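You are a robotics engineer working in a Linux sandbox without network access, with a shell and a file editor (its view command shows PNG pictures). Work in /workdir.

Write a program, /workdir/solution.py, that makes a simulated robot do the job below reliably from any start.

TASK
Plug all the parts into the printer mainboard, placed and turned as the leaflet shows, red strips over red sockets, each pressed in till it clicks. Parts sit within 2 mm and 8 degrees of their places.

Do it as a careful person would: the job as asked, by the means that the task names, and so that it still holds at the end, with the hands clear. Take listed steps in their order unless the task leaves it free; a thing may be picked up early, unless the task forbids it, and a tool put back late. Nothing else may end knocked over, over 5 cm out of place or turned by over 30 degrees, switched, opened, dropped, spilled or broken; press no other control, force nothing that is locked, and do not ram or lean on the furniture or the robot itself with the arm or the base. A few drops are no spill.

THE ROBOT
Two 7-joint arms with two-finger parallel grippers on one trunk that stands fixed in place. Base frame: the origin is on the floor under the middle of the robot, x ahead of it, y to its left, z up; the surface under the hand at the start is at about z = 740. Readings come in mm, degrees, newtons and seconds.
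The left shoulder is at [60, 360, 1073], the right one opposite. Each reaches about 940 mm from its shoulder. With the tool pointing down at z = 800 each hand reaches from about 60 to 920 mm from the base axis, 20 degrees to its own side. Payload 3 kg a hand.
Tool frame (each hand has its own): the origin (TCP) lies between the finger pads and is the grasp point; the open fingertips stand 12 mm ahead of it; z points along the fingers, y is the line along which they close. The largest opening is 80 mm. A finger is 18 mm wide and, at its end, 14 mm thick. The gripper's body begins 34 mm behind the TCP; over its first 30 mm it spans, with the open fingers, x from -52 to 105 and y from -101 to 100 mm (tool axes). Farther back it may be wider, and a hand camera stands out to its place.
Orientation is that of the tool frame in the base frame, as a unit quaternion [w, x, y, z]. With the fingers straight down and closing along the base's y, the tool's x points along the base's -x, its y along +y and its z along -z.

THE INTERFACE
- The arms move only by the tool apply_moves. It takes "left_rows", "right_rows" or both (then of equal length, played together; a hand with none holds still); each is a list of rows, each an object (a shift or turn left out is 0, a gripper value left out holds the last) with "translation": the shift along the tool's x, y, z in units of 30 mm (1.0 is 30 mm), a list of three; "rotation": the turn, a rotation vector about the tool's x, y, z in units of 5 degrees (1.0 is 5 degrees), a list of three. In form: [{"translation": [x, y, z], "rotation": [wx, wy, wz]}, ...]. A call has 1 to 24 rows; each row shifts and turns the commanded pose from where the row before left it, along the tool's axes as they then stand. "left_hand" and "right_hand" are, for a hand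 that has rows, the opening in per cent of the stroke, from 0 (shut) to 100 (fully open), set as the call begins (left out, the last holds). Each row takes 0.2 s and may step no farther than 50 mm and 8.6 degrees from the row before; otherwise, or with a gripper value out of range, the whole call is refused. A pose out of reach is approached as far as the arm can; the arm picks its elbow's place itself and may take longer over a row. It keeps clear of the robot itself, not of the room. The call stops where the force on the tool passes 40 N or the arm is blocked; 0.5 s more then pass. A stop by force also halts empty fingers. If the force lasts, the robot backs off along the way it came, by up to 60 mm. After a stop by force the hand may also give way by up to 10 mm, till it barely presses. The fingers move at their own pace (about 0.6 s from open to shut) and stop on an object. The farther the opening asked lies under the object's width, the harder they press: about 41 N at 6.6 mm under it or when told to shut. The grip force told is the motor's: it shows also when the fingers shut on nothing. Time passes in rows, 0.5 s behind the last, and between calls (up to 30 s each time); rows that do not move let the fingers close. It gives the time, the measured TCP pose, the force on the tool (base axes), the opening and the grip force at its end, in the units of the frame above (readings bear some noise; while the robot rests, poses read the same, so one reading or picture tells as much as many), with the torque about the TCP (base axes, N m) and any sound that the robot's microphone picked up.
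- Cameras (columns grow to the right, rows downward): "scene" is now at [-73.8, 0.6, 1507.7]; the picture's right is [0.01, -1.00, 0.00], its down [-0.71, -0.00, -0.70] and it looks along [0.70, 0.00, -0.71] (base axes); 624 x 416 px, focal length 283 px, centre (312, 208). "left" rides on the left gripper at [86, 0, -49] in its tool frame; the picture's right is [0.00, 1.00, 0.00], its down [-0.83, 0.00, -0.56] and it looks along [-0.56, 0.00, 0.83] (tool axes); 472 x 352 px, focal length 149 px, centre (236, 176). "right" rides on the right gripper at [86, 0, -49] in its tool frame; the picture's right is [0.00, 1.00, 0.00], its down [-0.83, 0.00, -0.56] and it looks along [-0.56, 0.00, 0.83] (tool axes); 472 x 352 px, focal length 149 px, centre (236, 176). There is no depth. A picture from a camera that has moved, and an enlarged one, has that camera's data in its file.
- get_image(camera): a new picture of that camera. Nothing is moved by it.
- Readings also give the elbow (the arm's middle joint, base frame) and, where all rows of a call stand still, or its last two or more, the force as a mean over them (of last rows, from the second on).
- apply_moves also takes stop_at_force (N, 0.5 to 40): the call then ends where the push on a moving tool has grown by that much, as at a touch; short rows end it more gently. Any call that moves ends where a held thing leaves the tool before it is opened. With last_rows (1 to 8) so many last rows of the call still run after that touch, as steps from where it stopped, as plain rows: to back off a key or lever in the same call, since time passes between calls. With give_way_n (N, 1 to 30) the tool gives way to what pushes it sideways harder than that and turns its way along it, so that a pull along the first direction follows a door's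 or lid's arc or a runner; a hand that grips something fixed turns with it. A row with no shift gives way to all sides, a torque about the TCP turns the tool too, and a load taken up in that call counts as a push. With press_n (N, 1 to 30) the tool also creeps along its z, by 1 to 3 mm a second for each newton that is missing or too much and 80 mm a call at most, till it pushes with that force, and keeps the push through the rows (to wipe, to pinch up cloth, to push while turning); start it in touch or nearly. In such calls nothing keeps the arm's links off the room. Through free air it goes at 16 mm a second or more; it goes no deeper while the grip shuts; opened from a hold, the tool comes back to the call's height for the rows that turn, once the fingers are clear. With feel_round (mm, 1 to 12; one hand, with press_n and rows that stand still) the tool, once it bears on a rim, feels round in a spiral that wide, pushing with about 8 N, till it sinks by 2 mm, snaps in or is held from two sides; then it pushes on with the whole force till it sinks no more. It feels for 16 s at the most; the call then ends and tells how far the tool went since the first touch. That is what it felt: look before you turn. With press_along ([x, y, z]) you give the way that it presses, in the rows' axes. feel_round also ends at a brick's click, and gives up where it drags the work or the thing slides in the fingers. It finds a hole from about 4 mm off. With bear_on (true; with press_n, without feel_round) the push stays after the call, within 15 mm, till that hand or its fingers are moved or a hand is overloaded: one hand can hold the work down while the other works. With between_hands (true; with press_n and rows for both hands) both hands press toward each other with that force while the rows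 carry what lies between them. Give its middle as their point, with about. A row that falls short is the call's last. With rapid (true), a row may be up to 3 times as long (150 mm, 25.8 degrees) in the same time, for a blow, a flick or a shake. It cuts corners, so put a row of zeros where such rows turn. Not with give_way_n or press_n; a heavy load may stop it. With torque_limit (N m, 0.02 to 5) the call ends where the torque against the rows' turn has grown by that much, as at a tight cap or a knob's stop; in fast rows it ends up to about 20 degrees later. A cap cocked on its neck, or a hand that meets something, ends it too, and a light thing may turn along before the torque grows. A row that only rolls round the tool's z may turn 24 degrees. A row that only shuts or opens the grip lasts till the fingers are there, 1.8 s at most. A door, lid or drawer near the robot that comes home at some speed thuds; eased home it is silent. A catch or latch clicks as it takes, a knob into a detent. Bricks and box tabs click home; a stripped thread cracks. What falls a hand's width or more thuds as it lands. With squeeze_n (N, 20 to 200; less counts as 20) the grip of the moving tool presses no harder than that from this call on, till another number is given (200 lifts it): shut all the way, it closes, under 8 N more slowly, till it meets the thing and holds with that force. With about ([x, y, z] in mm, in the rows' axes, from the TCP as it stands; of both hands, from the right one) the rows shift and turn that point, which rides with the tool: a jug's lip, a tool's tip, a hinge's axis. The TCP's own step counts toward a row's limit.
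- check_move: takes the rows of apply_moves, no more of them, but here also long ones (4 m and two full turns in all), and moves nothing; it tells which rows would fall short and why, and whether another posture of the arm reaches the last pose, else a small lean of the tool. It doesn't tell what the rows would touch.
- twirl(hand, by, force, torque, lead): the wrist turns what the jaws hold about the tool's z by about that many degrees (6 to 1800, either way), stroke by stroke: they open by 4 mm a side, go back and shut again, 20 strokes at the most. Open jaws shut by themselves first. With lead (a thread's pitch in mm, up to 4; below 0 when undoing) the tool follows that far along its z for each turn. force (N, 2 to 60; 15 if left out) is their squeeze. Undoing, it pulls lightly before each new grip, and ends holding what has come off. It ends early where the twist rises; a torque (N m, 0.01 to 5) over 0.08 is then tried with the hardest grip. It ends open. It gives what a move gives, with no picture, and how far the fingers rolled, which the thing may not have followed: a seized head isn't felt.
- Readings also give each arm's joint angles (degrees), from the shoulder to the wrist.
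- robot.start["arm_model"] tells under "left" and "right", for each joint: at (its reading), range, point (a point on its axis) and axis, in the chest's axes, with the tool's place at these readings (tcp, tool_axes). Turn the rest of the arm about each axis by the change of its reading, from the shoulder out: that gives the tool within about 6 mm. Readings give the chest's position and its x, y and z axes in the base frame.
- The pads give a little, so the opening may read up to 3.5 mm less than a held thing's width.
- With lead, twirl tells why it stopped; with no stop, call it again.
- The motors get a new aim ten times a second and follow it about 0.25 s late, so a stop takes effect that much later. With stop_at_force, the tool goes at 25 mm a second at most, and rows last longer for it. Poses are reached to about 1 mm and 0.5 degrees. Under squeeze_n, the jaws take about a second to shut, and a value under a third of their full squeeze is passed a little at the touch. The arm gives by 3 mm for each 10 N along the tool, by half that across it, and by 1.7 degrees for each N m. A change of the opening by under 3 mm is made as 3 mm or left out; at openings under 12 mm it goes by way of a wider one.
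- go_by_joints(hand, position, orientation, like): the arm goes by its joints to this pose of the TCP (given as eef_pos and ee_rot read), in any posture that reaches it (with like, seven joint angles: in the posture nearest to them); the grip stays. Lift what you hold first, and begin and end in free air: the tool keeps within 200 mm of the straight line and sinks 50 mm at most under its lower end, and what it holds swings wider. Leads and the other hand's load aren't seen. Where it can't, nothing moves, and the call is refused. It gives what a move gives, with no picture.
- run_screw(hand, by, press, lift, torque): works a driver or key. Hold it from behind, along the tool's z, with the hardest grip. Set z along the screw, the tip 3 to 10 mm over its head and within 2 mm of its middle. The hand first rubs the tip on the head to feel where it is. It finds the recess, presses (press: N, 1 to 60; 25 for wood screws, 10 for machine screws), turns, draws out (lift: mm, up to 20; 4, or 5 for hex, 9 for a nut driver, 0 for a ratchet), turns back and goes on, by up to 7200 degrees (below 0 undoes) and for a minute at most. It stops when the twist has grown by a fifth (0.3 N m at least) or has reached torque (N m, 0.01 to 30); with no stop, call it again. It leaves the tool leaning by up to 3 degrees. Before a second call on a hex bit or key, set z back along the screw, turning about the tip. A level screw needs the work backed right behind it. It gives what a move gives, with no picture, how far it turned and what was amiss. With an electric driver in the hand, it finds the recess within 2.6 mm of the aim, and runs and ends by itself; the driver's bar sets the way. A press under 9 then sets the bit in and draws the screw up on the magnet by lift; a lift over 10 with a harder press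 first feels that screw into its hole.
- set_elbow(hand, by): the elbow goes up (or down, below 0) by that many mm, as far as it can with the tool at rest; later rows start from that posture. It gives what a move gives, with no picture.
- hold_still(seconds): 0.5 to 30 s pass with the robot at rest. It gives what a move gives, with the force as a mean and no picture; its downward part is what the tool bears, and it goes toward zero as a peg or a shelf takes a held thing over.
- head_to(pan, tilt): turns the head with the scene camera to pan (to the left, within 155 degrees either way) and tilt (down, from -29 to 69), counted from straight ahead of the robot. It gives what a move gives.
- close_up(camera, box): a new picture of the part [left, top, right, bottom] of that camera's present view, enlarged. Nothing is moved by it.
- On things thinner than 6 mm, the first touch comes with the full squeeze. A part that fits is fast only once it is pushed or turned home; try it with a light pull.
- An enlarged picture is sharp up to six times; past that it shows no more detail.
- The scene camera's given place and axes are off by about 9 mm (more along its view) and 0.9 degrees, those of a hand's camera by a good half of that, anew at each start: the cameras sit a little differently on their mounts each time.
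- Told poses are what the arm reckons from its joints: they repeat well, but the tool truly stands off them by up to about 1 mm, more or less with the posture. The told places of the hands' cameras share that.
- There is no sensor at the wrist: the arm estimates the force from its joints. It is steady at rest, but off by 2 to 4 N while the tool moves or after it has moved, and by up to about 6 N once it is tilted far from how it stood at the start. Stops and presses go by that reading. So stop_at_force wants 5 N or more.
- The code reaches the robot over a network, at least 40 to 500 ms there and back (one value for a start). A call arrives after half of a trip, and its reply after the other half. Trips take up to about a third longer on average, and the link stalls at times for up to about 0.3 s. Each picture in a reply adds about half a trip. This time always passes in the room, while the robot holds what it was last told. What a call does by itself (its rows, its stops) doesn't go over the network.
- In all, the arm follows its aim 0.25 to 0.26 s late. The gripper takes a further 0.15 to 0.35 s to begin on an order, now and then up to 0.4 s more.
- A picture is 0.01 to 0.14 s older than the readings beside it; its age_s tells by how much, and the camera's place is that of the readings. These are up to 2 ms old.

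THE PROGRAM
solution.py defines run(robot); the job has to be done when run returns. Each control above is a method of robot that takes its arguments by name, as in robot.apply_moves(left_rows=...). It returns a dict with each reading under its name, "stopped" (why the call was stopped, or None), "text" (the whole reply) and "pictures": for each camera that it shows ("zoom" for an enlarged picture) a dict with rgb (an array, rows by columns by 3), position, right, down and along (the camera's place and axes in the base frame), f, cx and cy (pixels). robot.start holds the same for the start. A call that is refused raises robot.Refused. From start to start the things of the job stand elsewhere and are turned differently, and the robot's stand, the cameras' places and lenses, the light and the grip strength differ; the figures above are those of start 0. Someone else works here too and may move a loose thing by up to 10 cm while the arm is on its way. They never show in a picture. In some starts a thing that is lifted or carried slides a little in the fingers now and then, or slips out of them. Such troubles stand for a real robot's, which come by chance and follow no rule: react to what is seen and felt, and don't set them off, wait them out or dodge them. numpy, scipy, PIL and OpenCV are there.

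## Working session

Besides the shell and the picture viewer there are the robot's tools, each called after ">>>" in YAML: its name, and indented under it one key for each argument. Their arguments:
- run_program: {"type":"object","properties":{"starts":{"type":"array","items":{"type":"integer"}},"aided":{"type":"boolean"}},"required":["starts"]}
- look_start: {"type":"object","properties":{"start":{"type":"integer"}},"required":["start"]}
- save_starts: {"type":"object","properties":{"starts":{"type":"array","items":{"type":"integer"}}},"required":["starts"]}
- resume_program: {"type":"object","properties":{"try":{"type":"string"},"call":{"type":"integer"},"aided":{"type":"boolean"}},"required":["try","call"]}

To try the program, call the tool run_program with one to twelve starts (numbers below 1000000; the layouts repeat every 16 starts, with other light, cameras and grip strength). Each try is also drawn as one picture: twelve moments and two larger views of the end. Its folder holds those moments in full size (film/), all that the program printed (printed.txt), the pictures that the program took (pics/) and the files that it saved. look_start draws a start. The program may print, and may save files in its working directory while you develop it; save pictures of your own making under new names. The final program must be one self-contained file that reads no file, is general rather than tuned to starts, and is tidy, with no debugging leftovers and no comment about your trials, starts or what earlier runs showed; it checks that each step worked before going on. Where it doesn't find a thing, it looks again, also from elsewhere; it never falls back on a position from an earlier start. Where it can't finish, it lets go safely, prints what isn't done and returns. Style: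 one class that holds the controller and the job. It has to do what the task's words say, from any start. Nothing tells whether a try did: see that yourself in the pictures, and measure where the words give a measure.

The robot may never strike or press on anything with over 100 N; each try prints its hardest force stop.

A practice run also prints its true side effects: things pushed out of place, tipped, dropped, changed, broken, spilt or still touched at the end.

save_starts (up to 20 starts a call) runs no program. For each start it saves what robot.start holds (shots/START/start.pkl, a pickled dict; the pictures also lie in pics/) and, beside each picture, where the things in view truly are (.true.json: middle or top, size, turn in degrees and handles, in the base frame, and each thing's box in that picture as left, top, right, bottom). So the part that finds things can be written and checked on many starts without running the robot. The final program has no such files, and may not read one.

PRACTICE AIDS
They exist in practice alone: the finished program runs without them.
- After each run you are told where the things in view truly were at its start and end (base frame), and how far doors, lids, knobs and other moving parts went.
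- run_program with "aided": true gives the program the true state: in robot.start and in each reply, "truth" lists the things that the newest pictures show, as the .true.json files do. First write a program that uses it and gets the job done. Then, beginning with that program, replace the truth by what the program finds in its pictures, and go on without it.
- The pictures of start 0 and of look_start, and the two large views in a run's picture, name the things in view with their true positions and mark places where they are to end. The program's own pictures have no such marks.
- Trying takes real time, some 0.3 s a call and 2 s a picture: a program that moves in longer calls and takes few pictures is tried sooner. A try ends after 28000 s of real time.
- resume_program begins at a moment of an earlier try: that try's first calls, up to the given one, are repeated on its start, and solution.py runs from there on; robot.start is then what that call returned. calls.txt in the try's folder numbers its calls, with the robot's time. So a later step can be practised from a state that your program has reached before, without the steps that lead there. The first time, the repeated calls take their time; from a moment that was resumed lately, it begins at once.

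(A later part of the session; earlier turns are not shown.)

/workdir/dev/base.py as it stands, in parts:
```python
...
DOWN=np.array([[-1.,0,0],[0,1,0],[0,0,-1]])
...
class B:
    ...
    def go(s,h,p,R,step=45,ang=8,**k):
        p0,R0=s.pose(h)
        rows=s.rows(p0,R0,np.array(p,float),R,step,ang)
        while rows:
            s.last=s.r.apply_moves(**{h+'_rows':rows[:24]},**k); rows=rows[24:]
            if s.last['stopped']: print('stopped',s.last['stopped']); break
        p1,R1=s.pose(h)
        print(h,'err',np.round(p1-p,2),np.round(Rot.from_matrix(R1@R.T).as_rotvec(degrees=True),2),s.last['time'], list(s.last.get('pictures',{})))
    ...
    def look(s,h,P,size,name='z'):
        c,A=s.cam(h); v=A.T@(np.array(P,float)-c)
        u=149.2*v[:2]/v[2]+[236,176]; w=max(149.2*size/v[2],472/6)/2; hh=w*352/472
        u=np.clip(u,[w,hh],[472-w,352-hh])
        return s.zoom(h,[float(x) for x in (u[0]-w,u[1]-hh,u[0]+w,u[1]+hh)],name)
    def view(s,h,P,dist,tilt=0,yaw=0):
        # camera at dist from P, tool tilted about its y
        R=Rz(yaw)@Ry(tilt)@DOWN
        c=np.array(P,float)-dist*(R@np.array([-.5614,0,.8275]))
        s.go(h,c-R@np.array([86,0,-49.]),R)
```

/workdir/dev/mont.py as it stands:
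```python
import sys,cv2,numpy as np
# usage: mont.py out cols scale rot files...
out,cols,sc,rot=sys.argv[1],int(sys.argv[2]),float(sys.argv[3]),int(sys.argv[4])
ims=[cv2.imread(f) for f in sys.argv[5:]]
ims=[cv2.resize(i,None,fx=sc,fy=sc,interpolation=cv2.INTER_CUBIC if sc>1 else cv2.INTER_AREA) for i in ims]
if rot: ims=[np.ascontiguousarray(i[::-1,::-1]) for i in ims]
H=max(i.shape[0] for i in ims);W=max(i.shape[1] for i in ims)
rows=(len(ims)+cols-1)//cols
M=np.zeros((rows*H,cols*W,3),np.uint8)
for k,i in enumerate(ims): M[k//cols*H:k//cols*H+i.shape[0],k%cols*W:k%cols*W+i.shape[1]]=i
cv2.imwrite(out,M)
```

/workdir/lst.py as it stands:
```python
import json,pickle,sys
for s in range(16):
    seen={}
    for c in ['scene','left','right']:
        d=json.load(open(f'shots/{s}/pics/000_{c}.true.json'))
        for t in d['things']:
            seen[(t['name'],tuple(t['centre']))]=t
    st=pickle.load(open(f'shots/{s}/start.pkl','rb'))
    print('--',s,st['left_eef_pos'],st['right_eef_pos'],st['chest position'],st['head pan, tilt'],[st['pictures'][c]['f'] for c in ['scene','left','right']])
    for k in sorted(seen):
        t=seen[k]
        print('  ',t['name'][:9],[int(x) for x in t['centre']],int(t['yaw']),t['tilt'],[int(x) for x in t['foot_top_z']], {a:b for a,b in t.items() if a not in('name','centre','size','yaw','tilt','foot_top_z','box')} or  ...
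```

View /tmp/a.png

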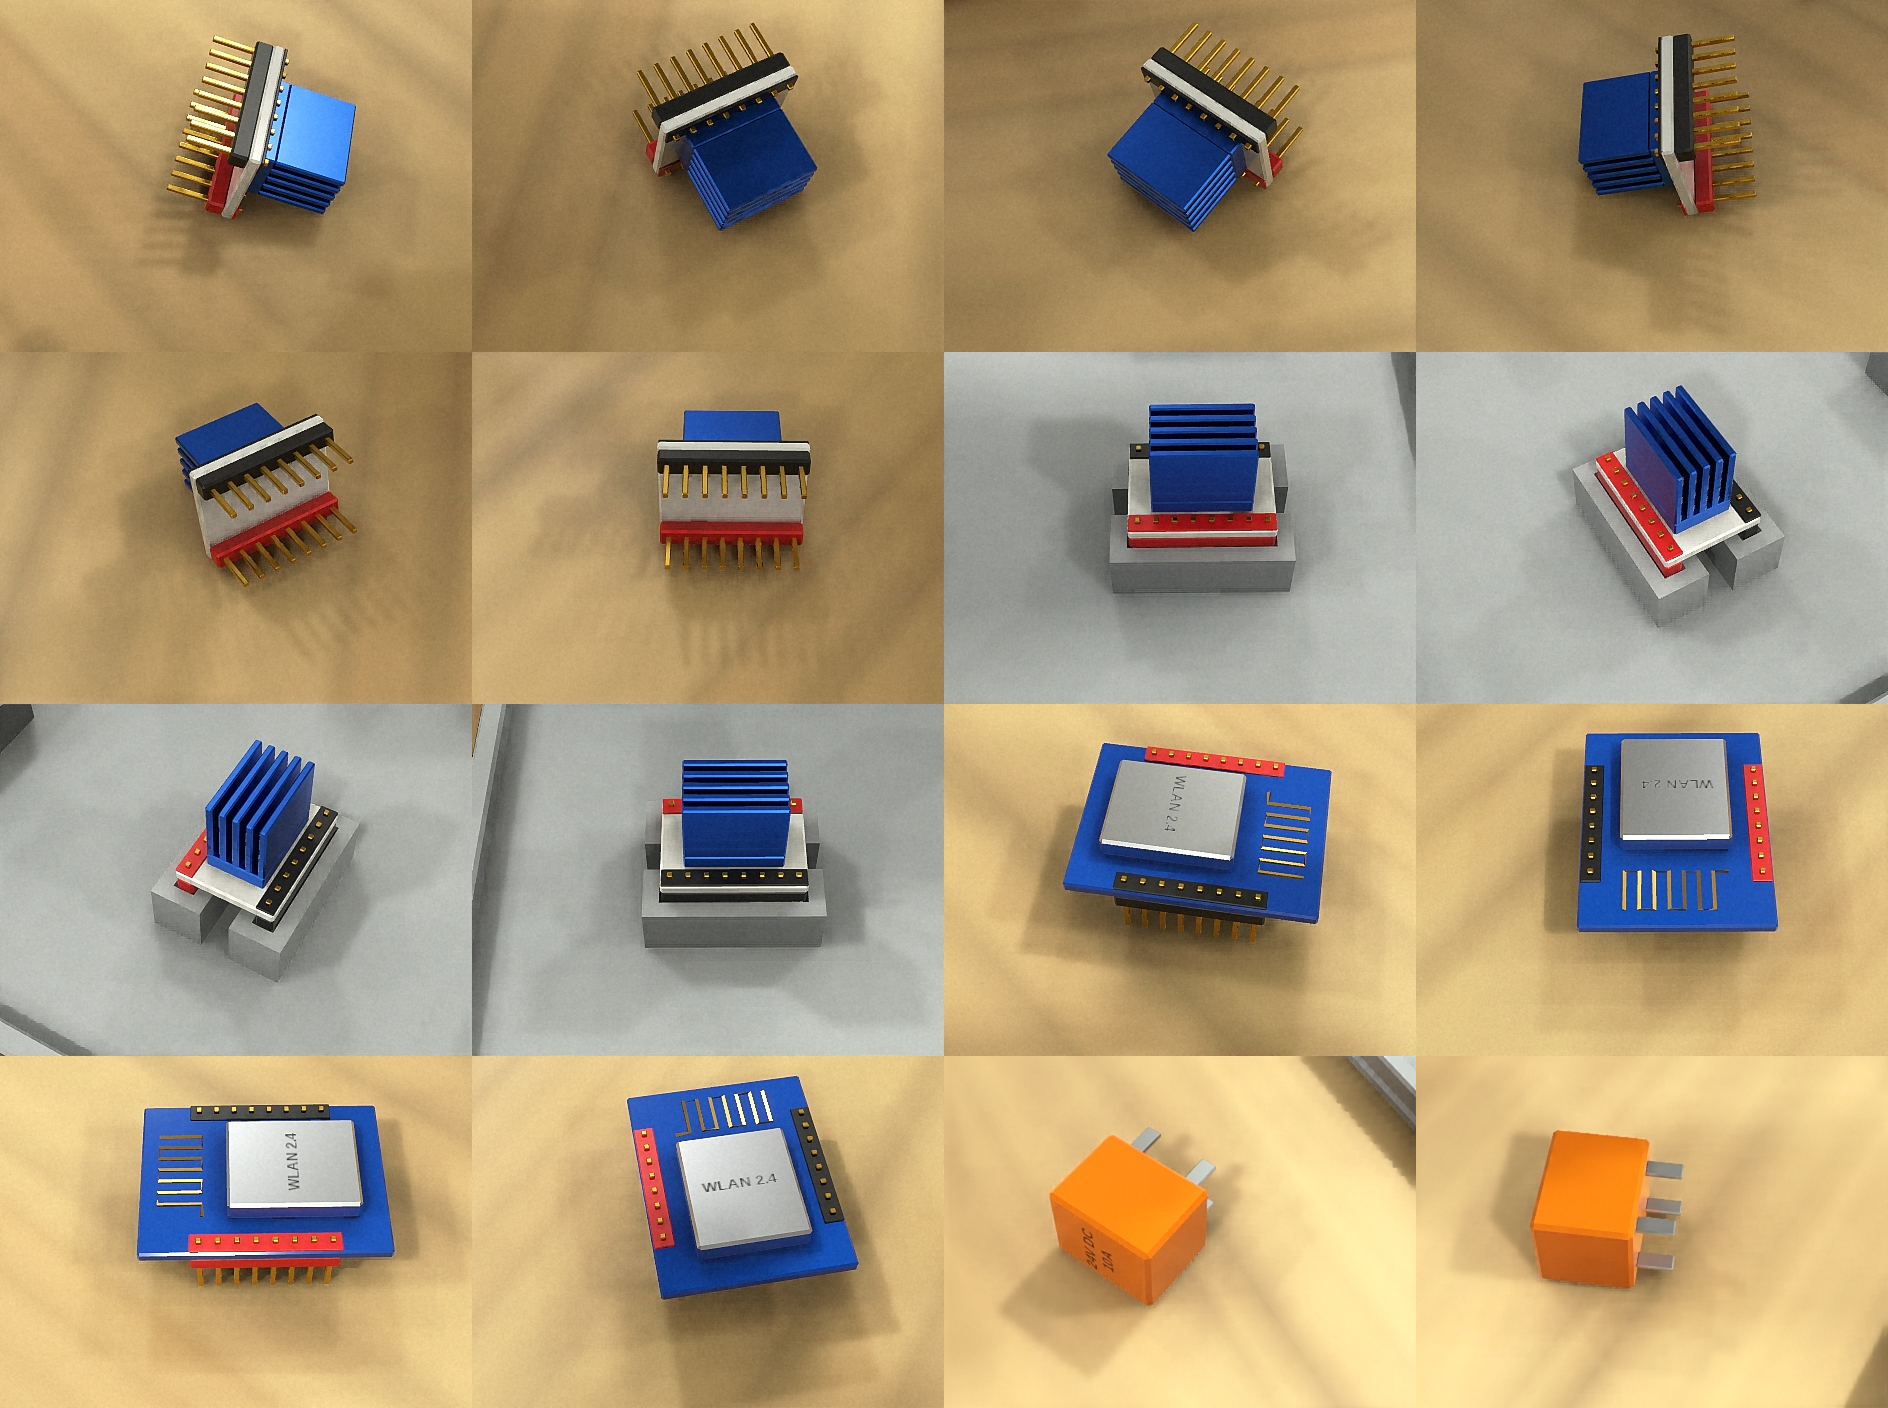

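View /tmp/b.png

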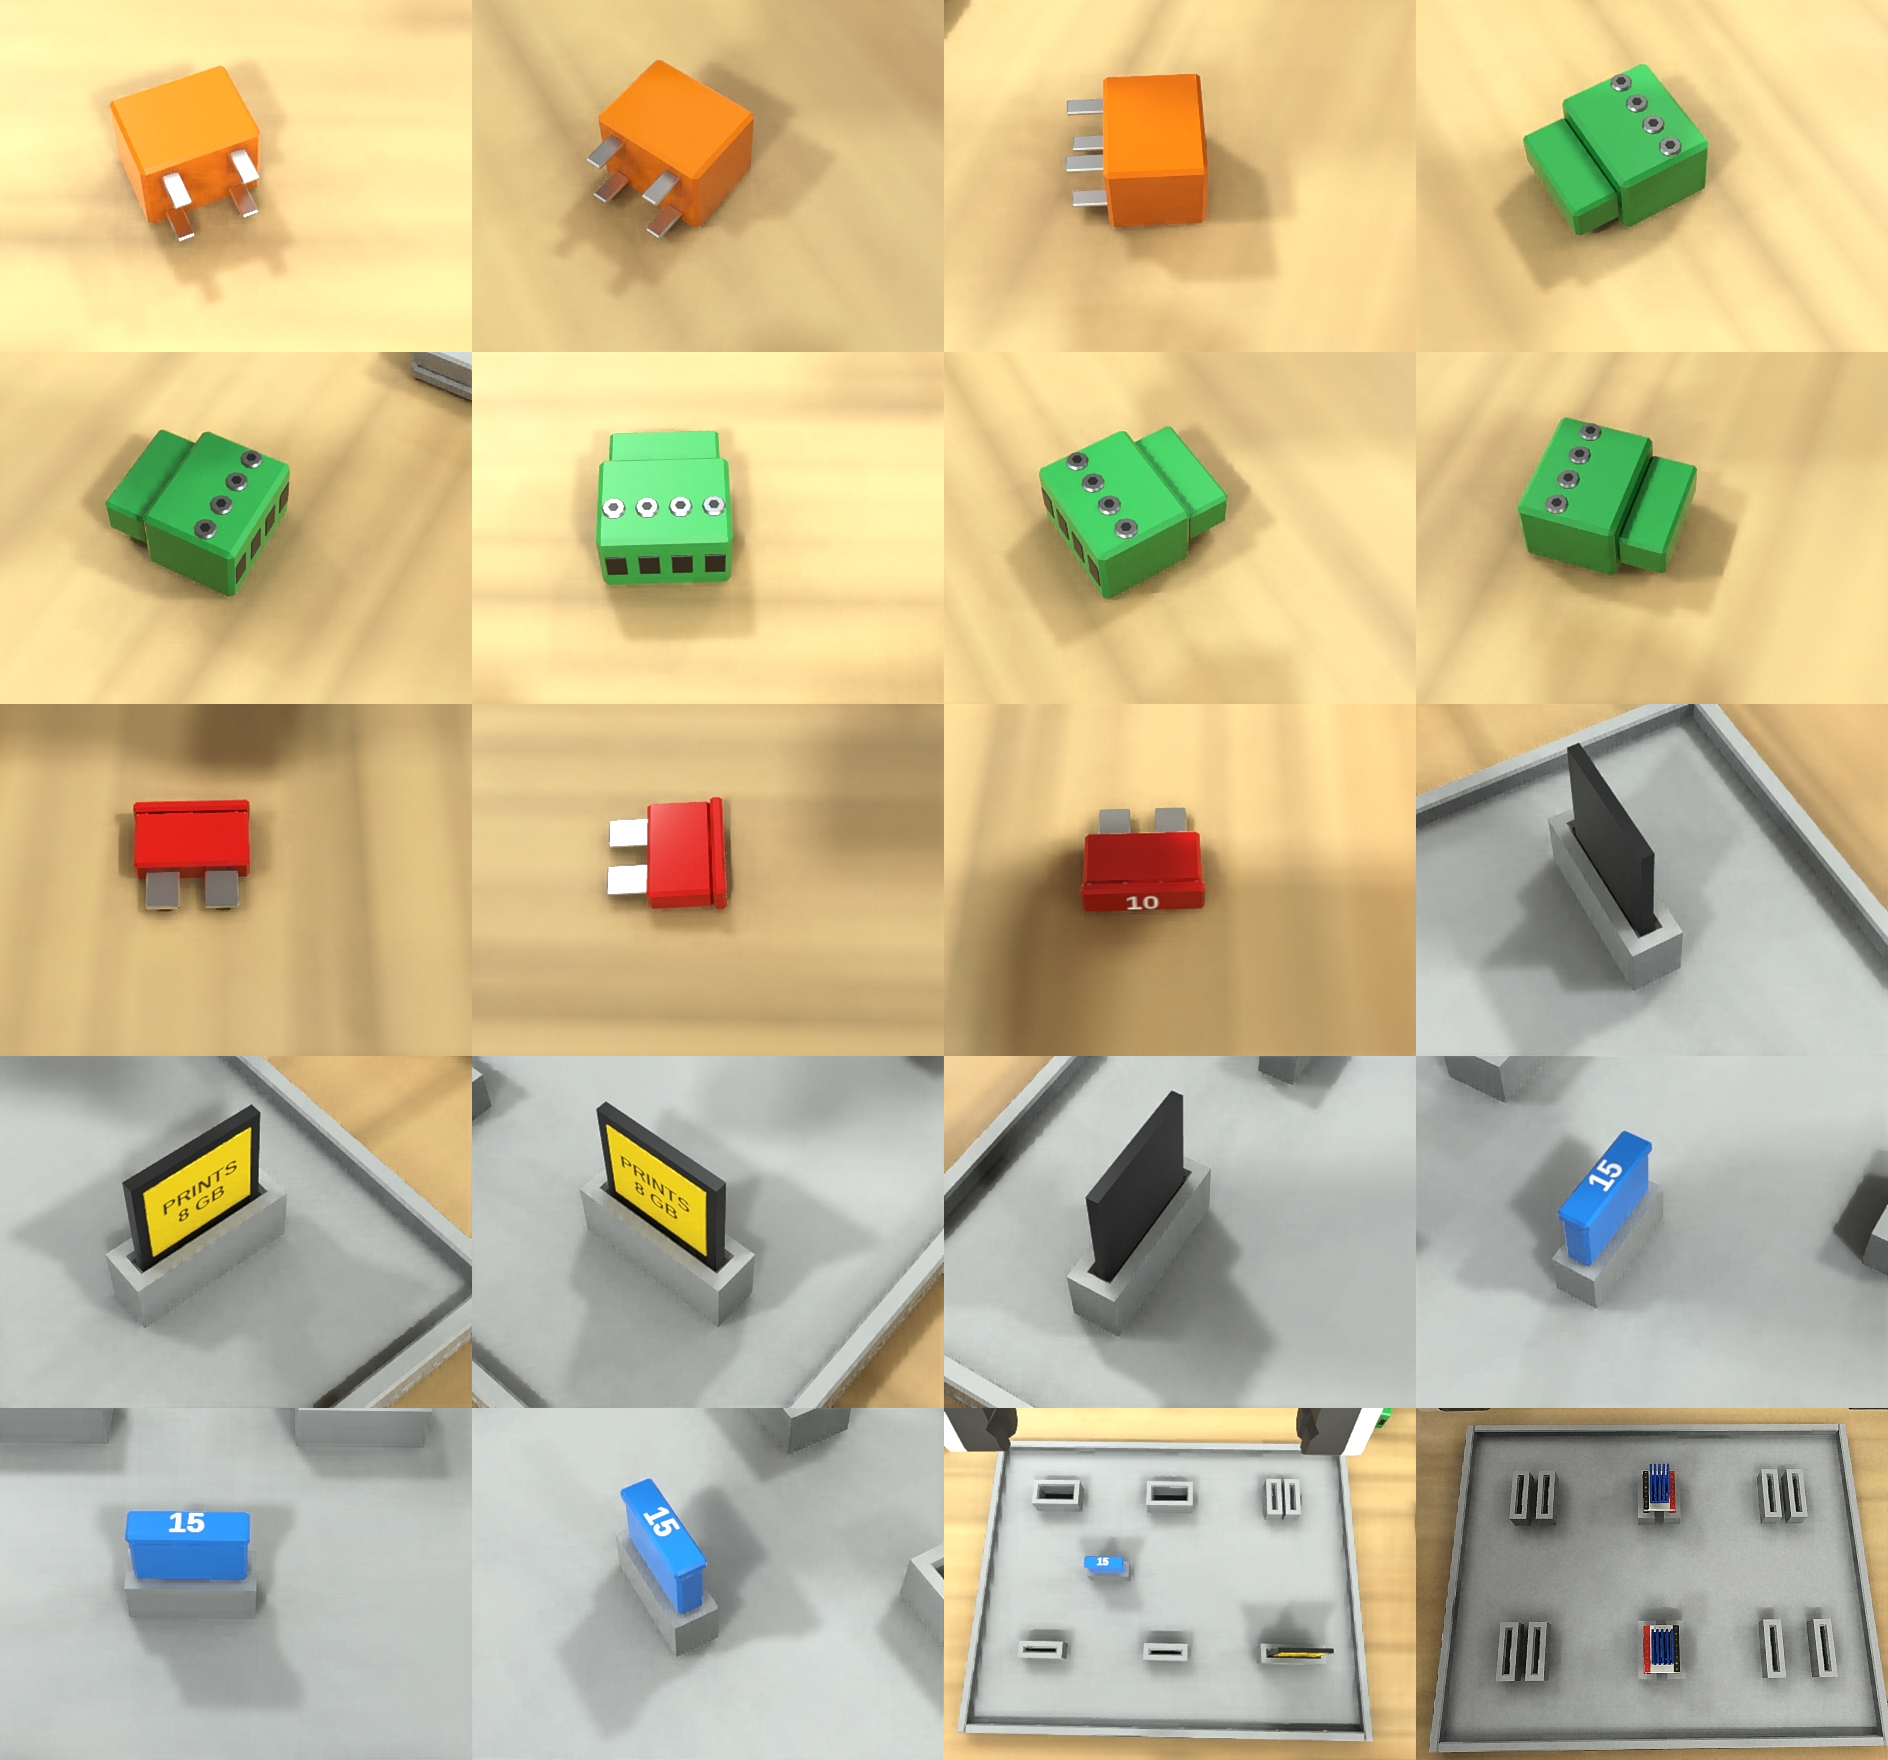

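```bash
cd /workdir
cat dev/base.py > solution.py; cat >> solution.py <<'E'
def run(robot):
    b=B(robot)
    T={t['name']:t for t in (robot.start['truth'] if isinstance(robot.start['truth'],list) else sum([v['things'] if isinstance(v,dict) else v for v in robot.start['truth'].values()],[]))}
    P=np.array(T['printer mainboard']['centre'])
    b.go('left',[450,450,1080],DOWN)
    b.go('right',[450,-400,1080],DOWN)
    p=robot.get_image(camera='scene')['pictures']['scene']
    def box(P,w):
        v=np.array([p['right'],p['down'],p['along']])@(np.array(P)-p['position']); u=p['f']*v[:2]/v[2]+[p['cx'],p['cy']]
        w=max(w*p['f']/v[2],104)/2
        return [u[0]-w,u[1]-w*2/3,u[0]+w,u[1]+w*2/3]
    robot.close_up(camera='scene',box=box(P+[250,0,120],560))
    robot.close_up(camera='scene',box=box(P+[0,0,0],1000))
    b.view('right',P,190,tilt=15)
    b.look('right',P,240)
E
```

```text
(no output)
```

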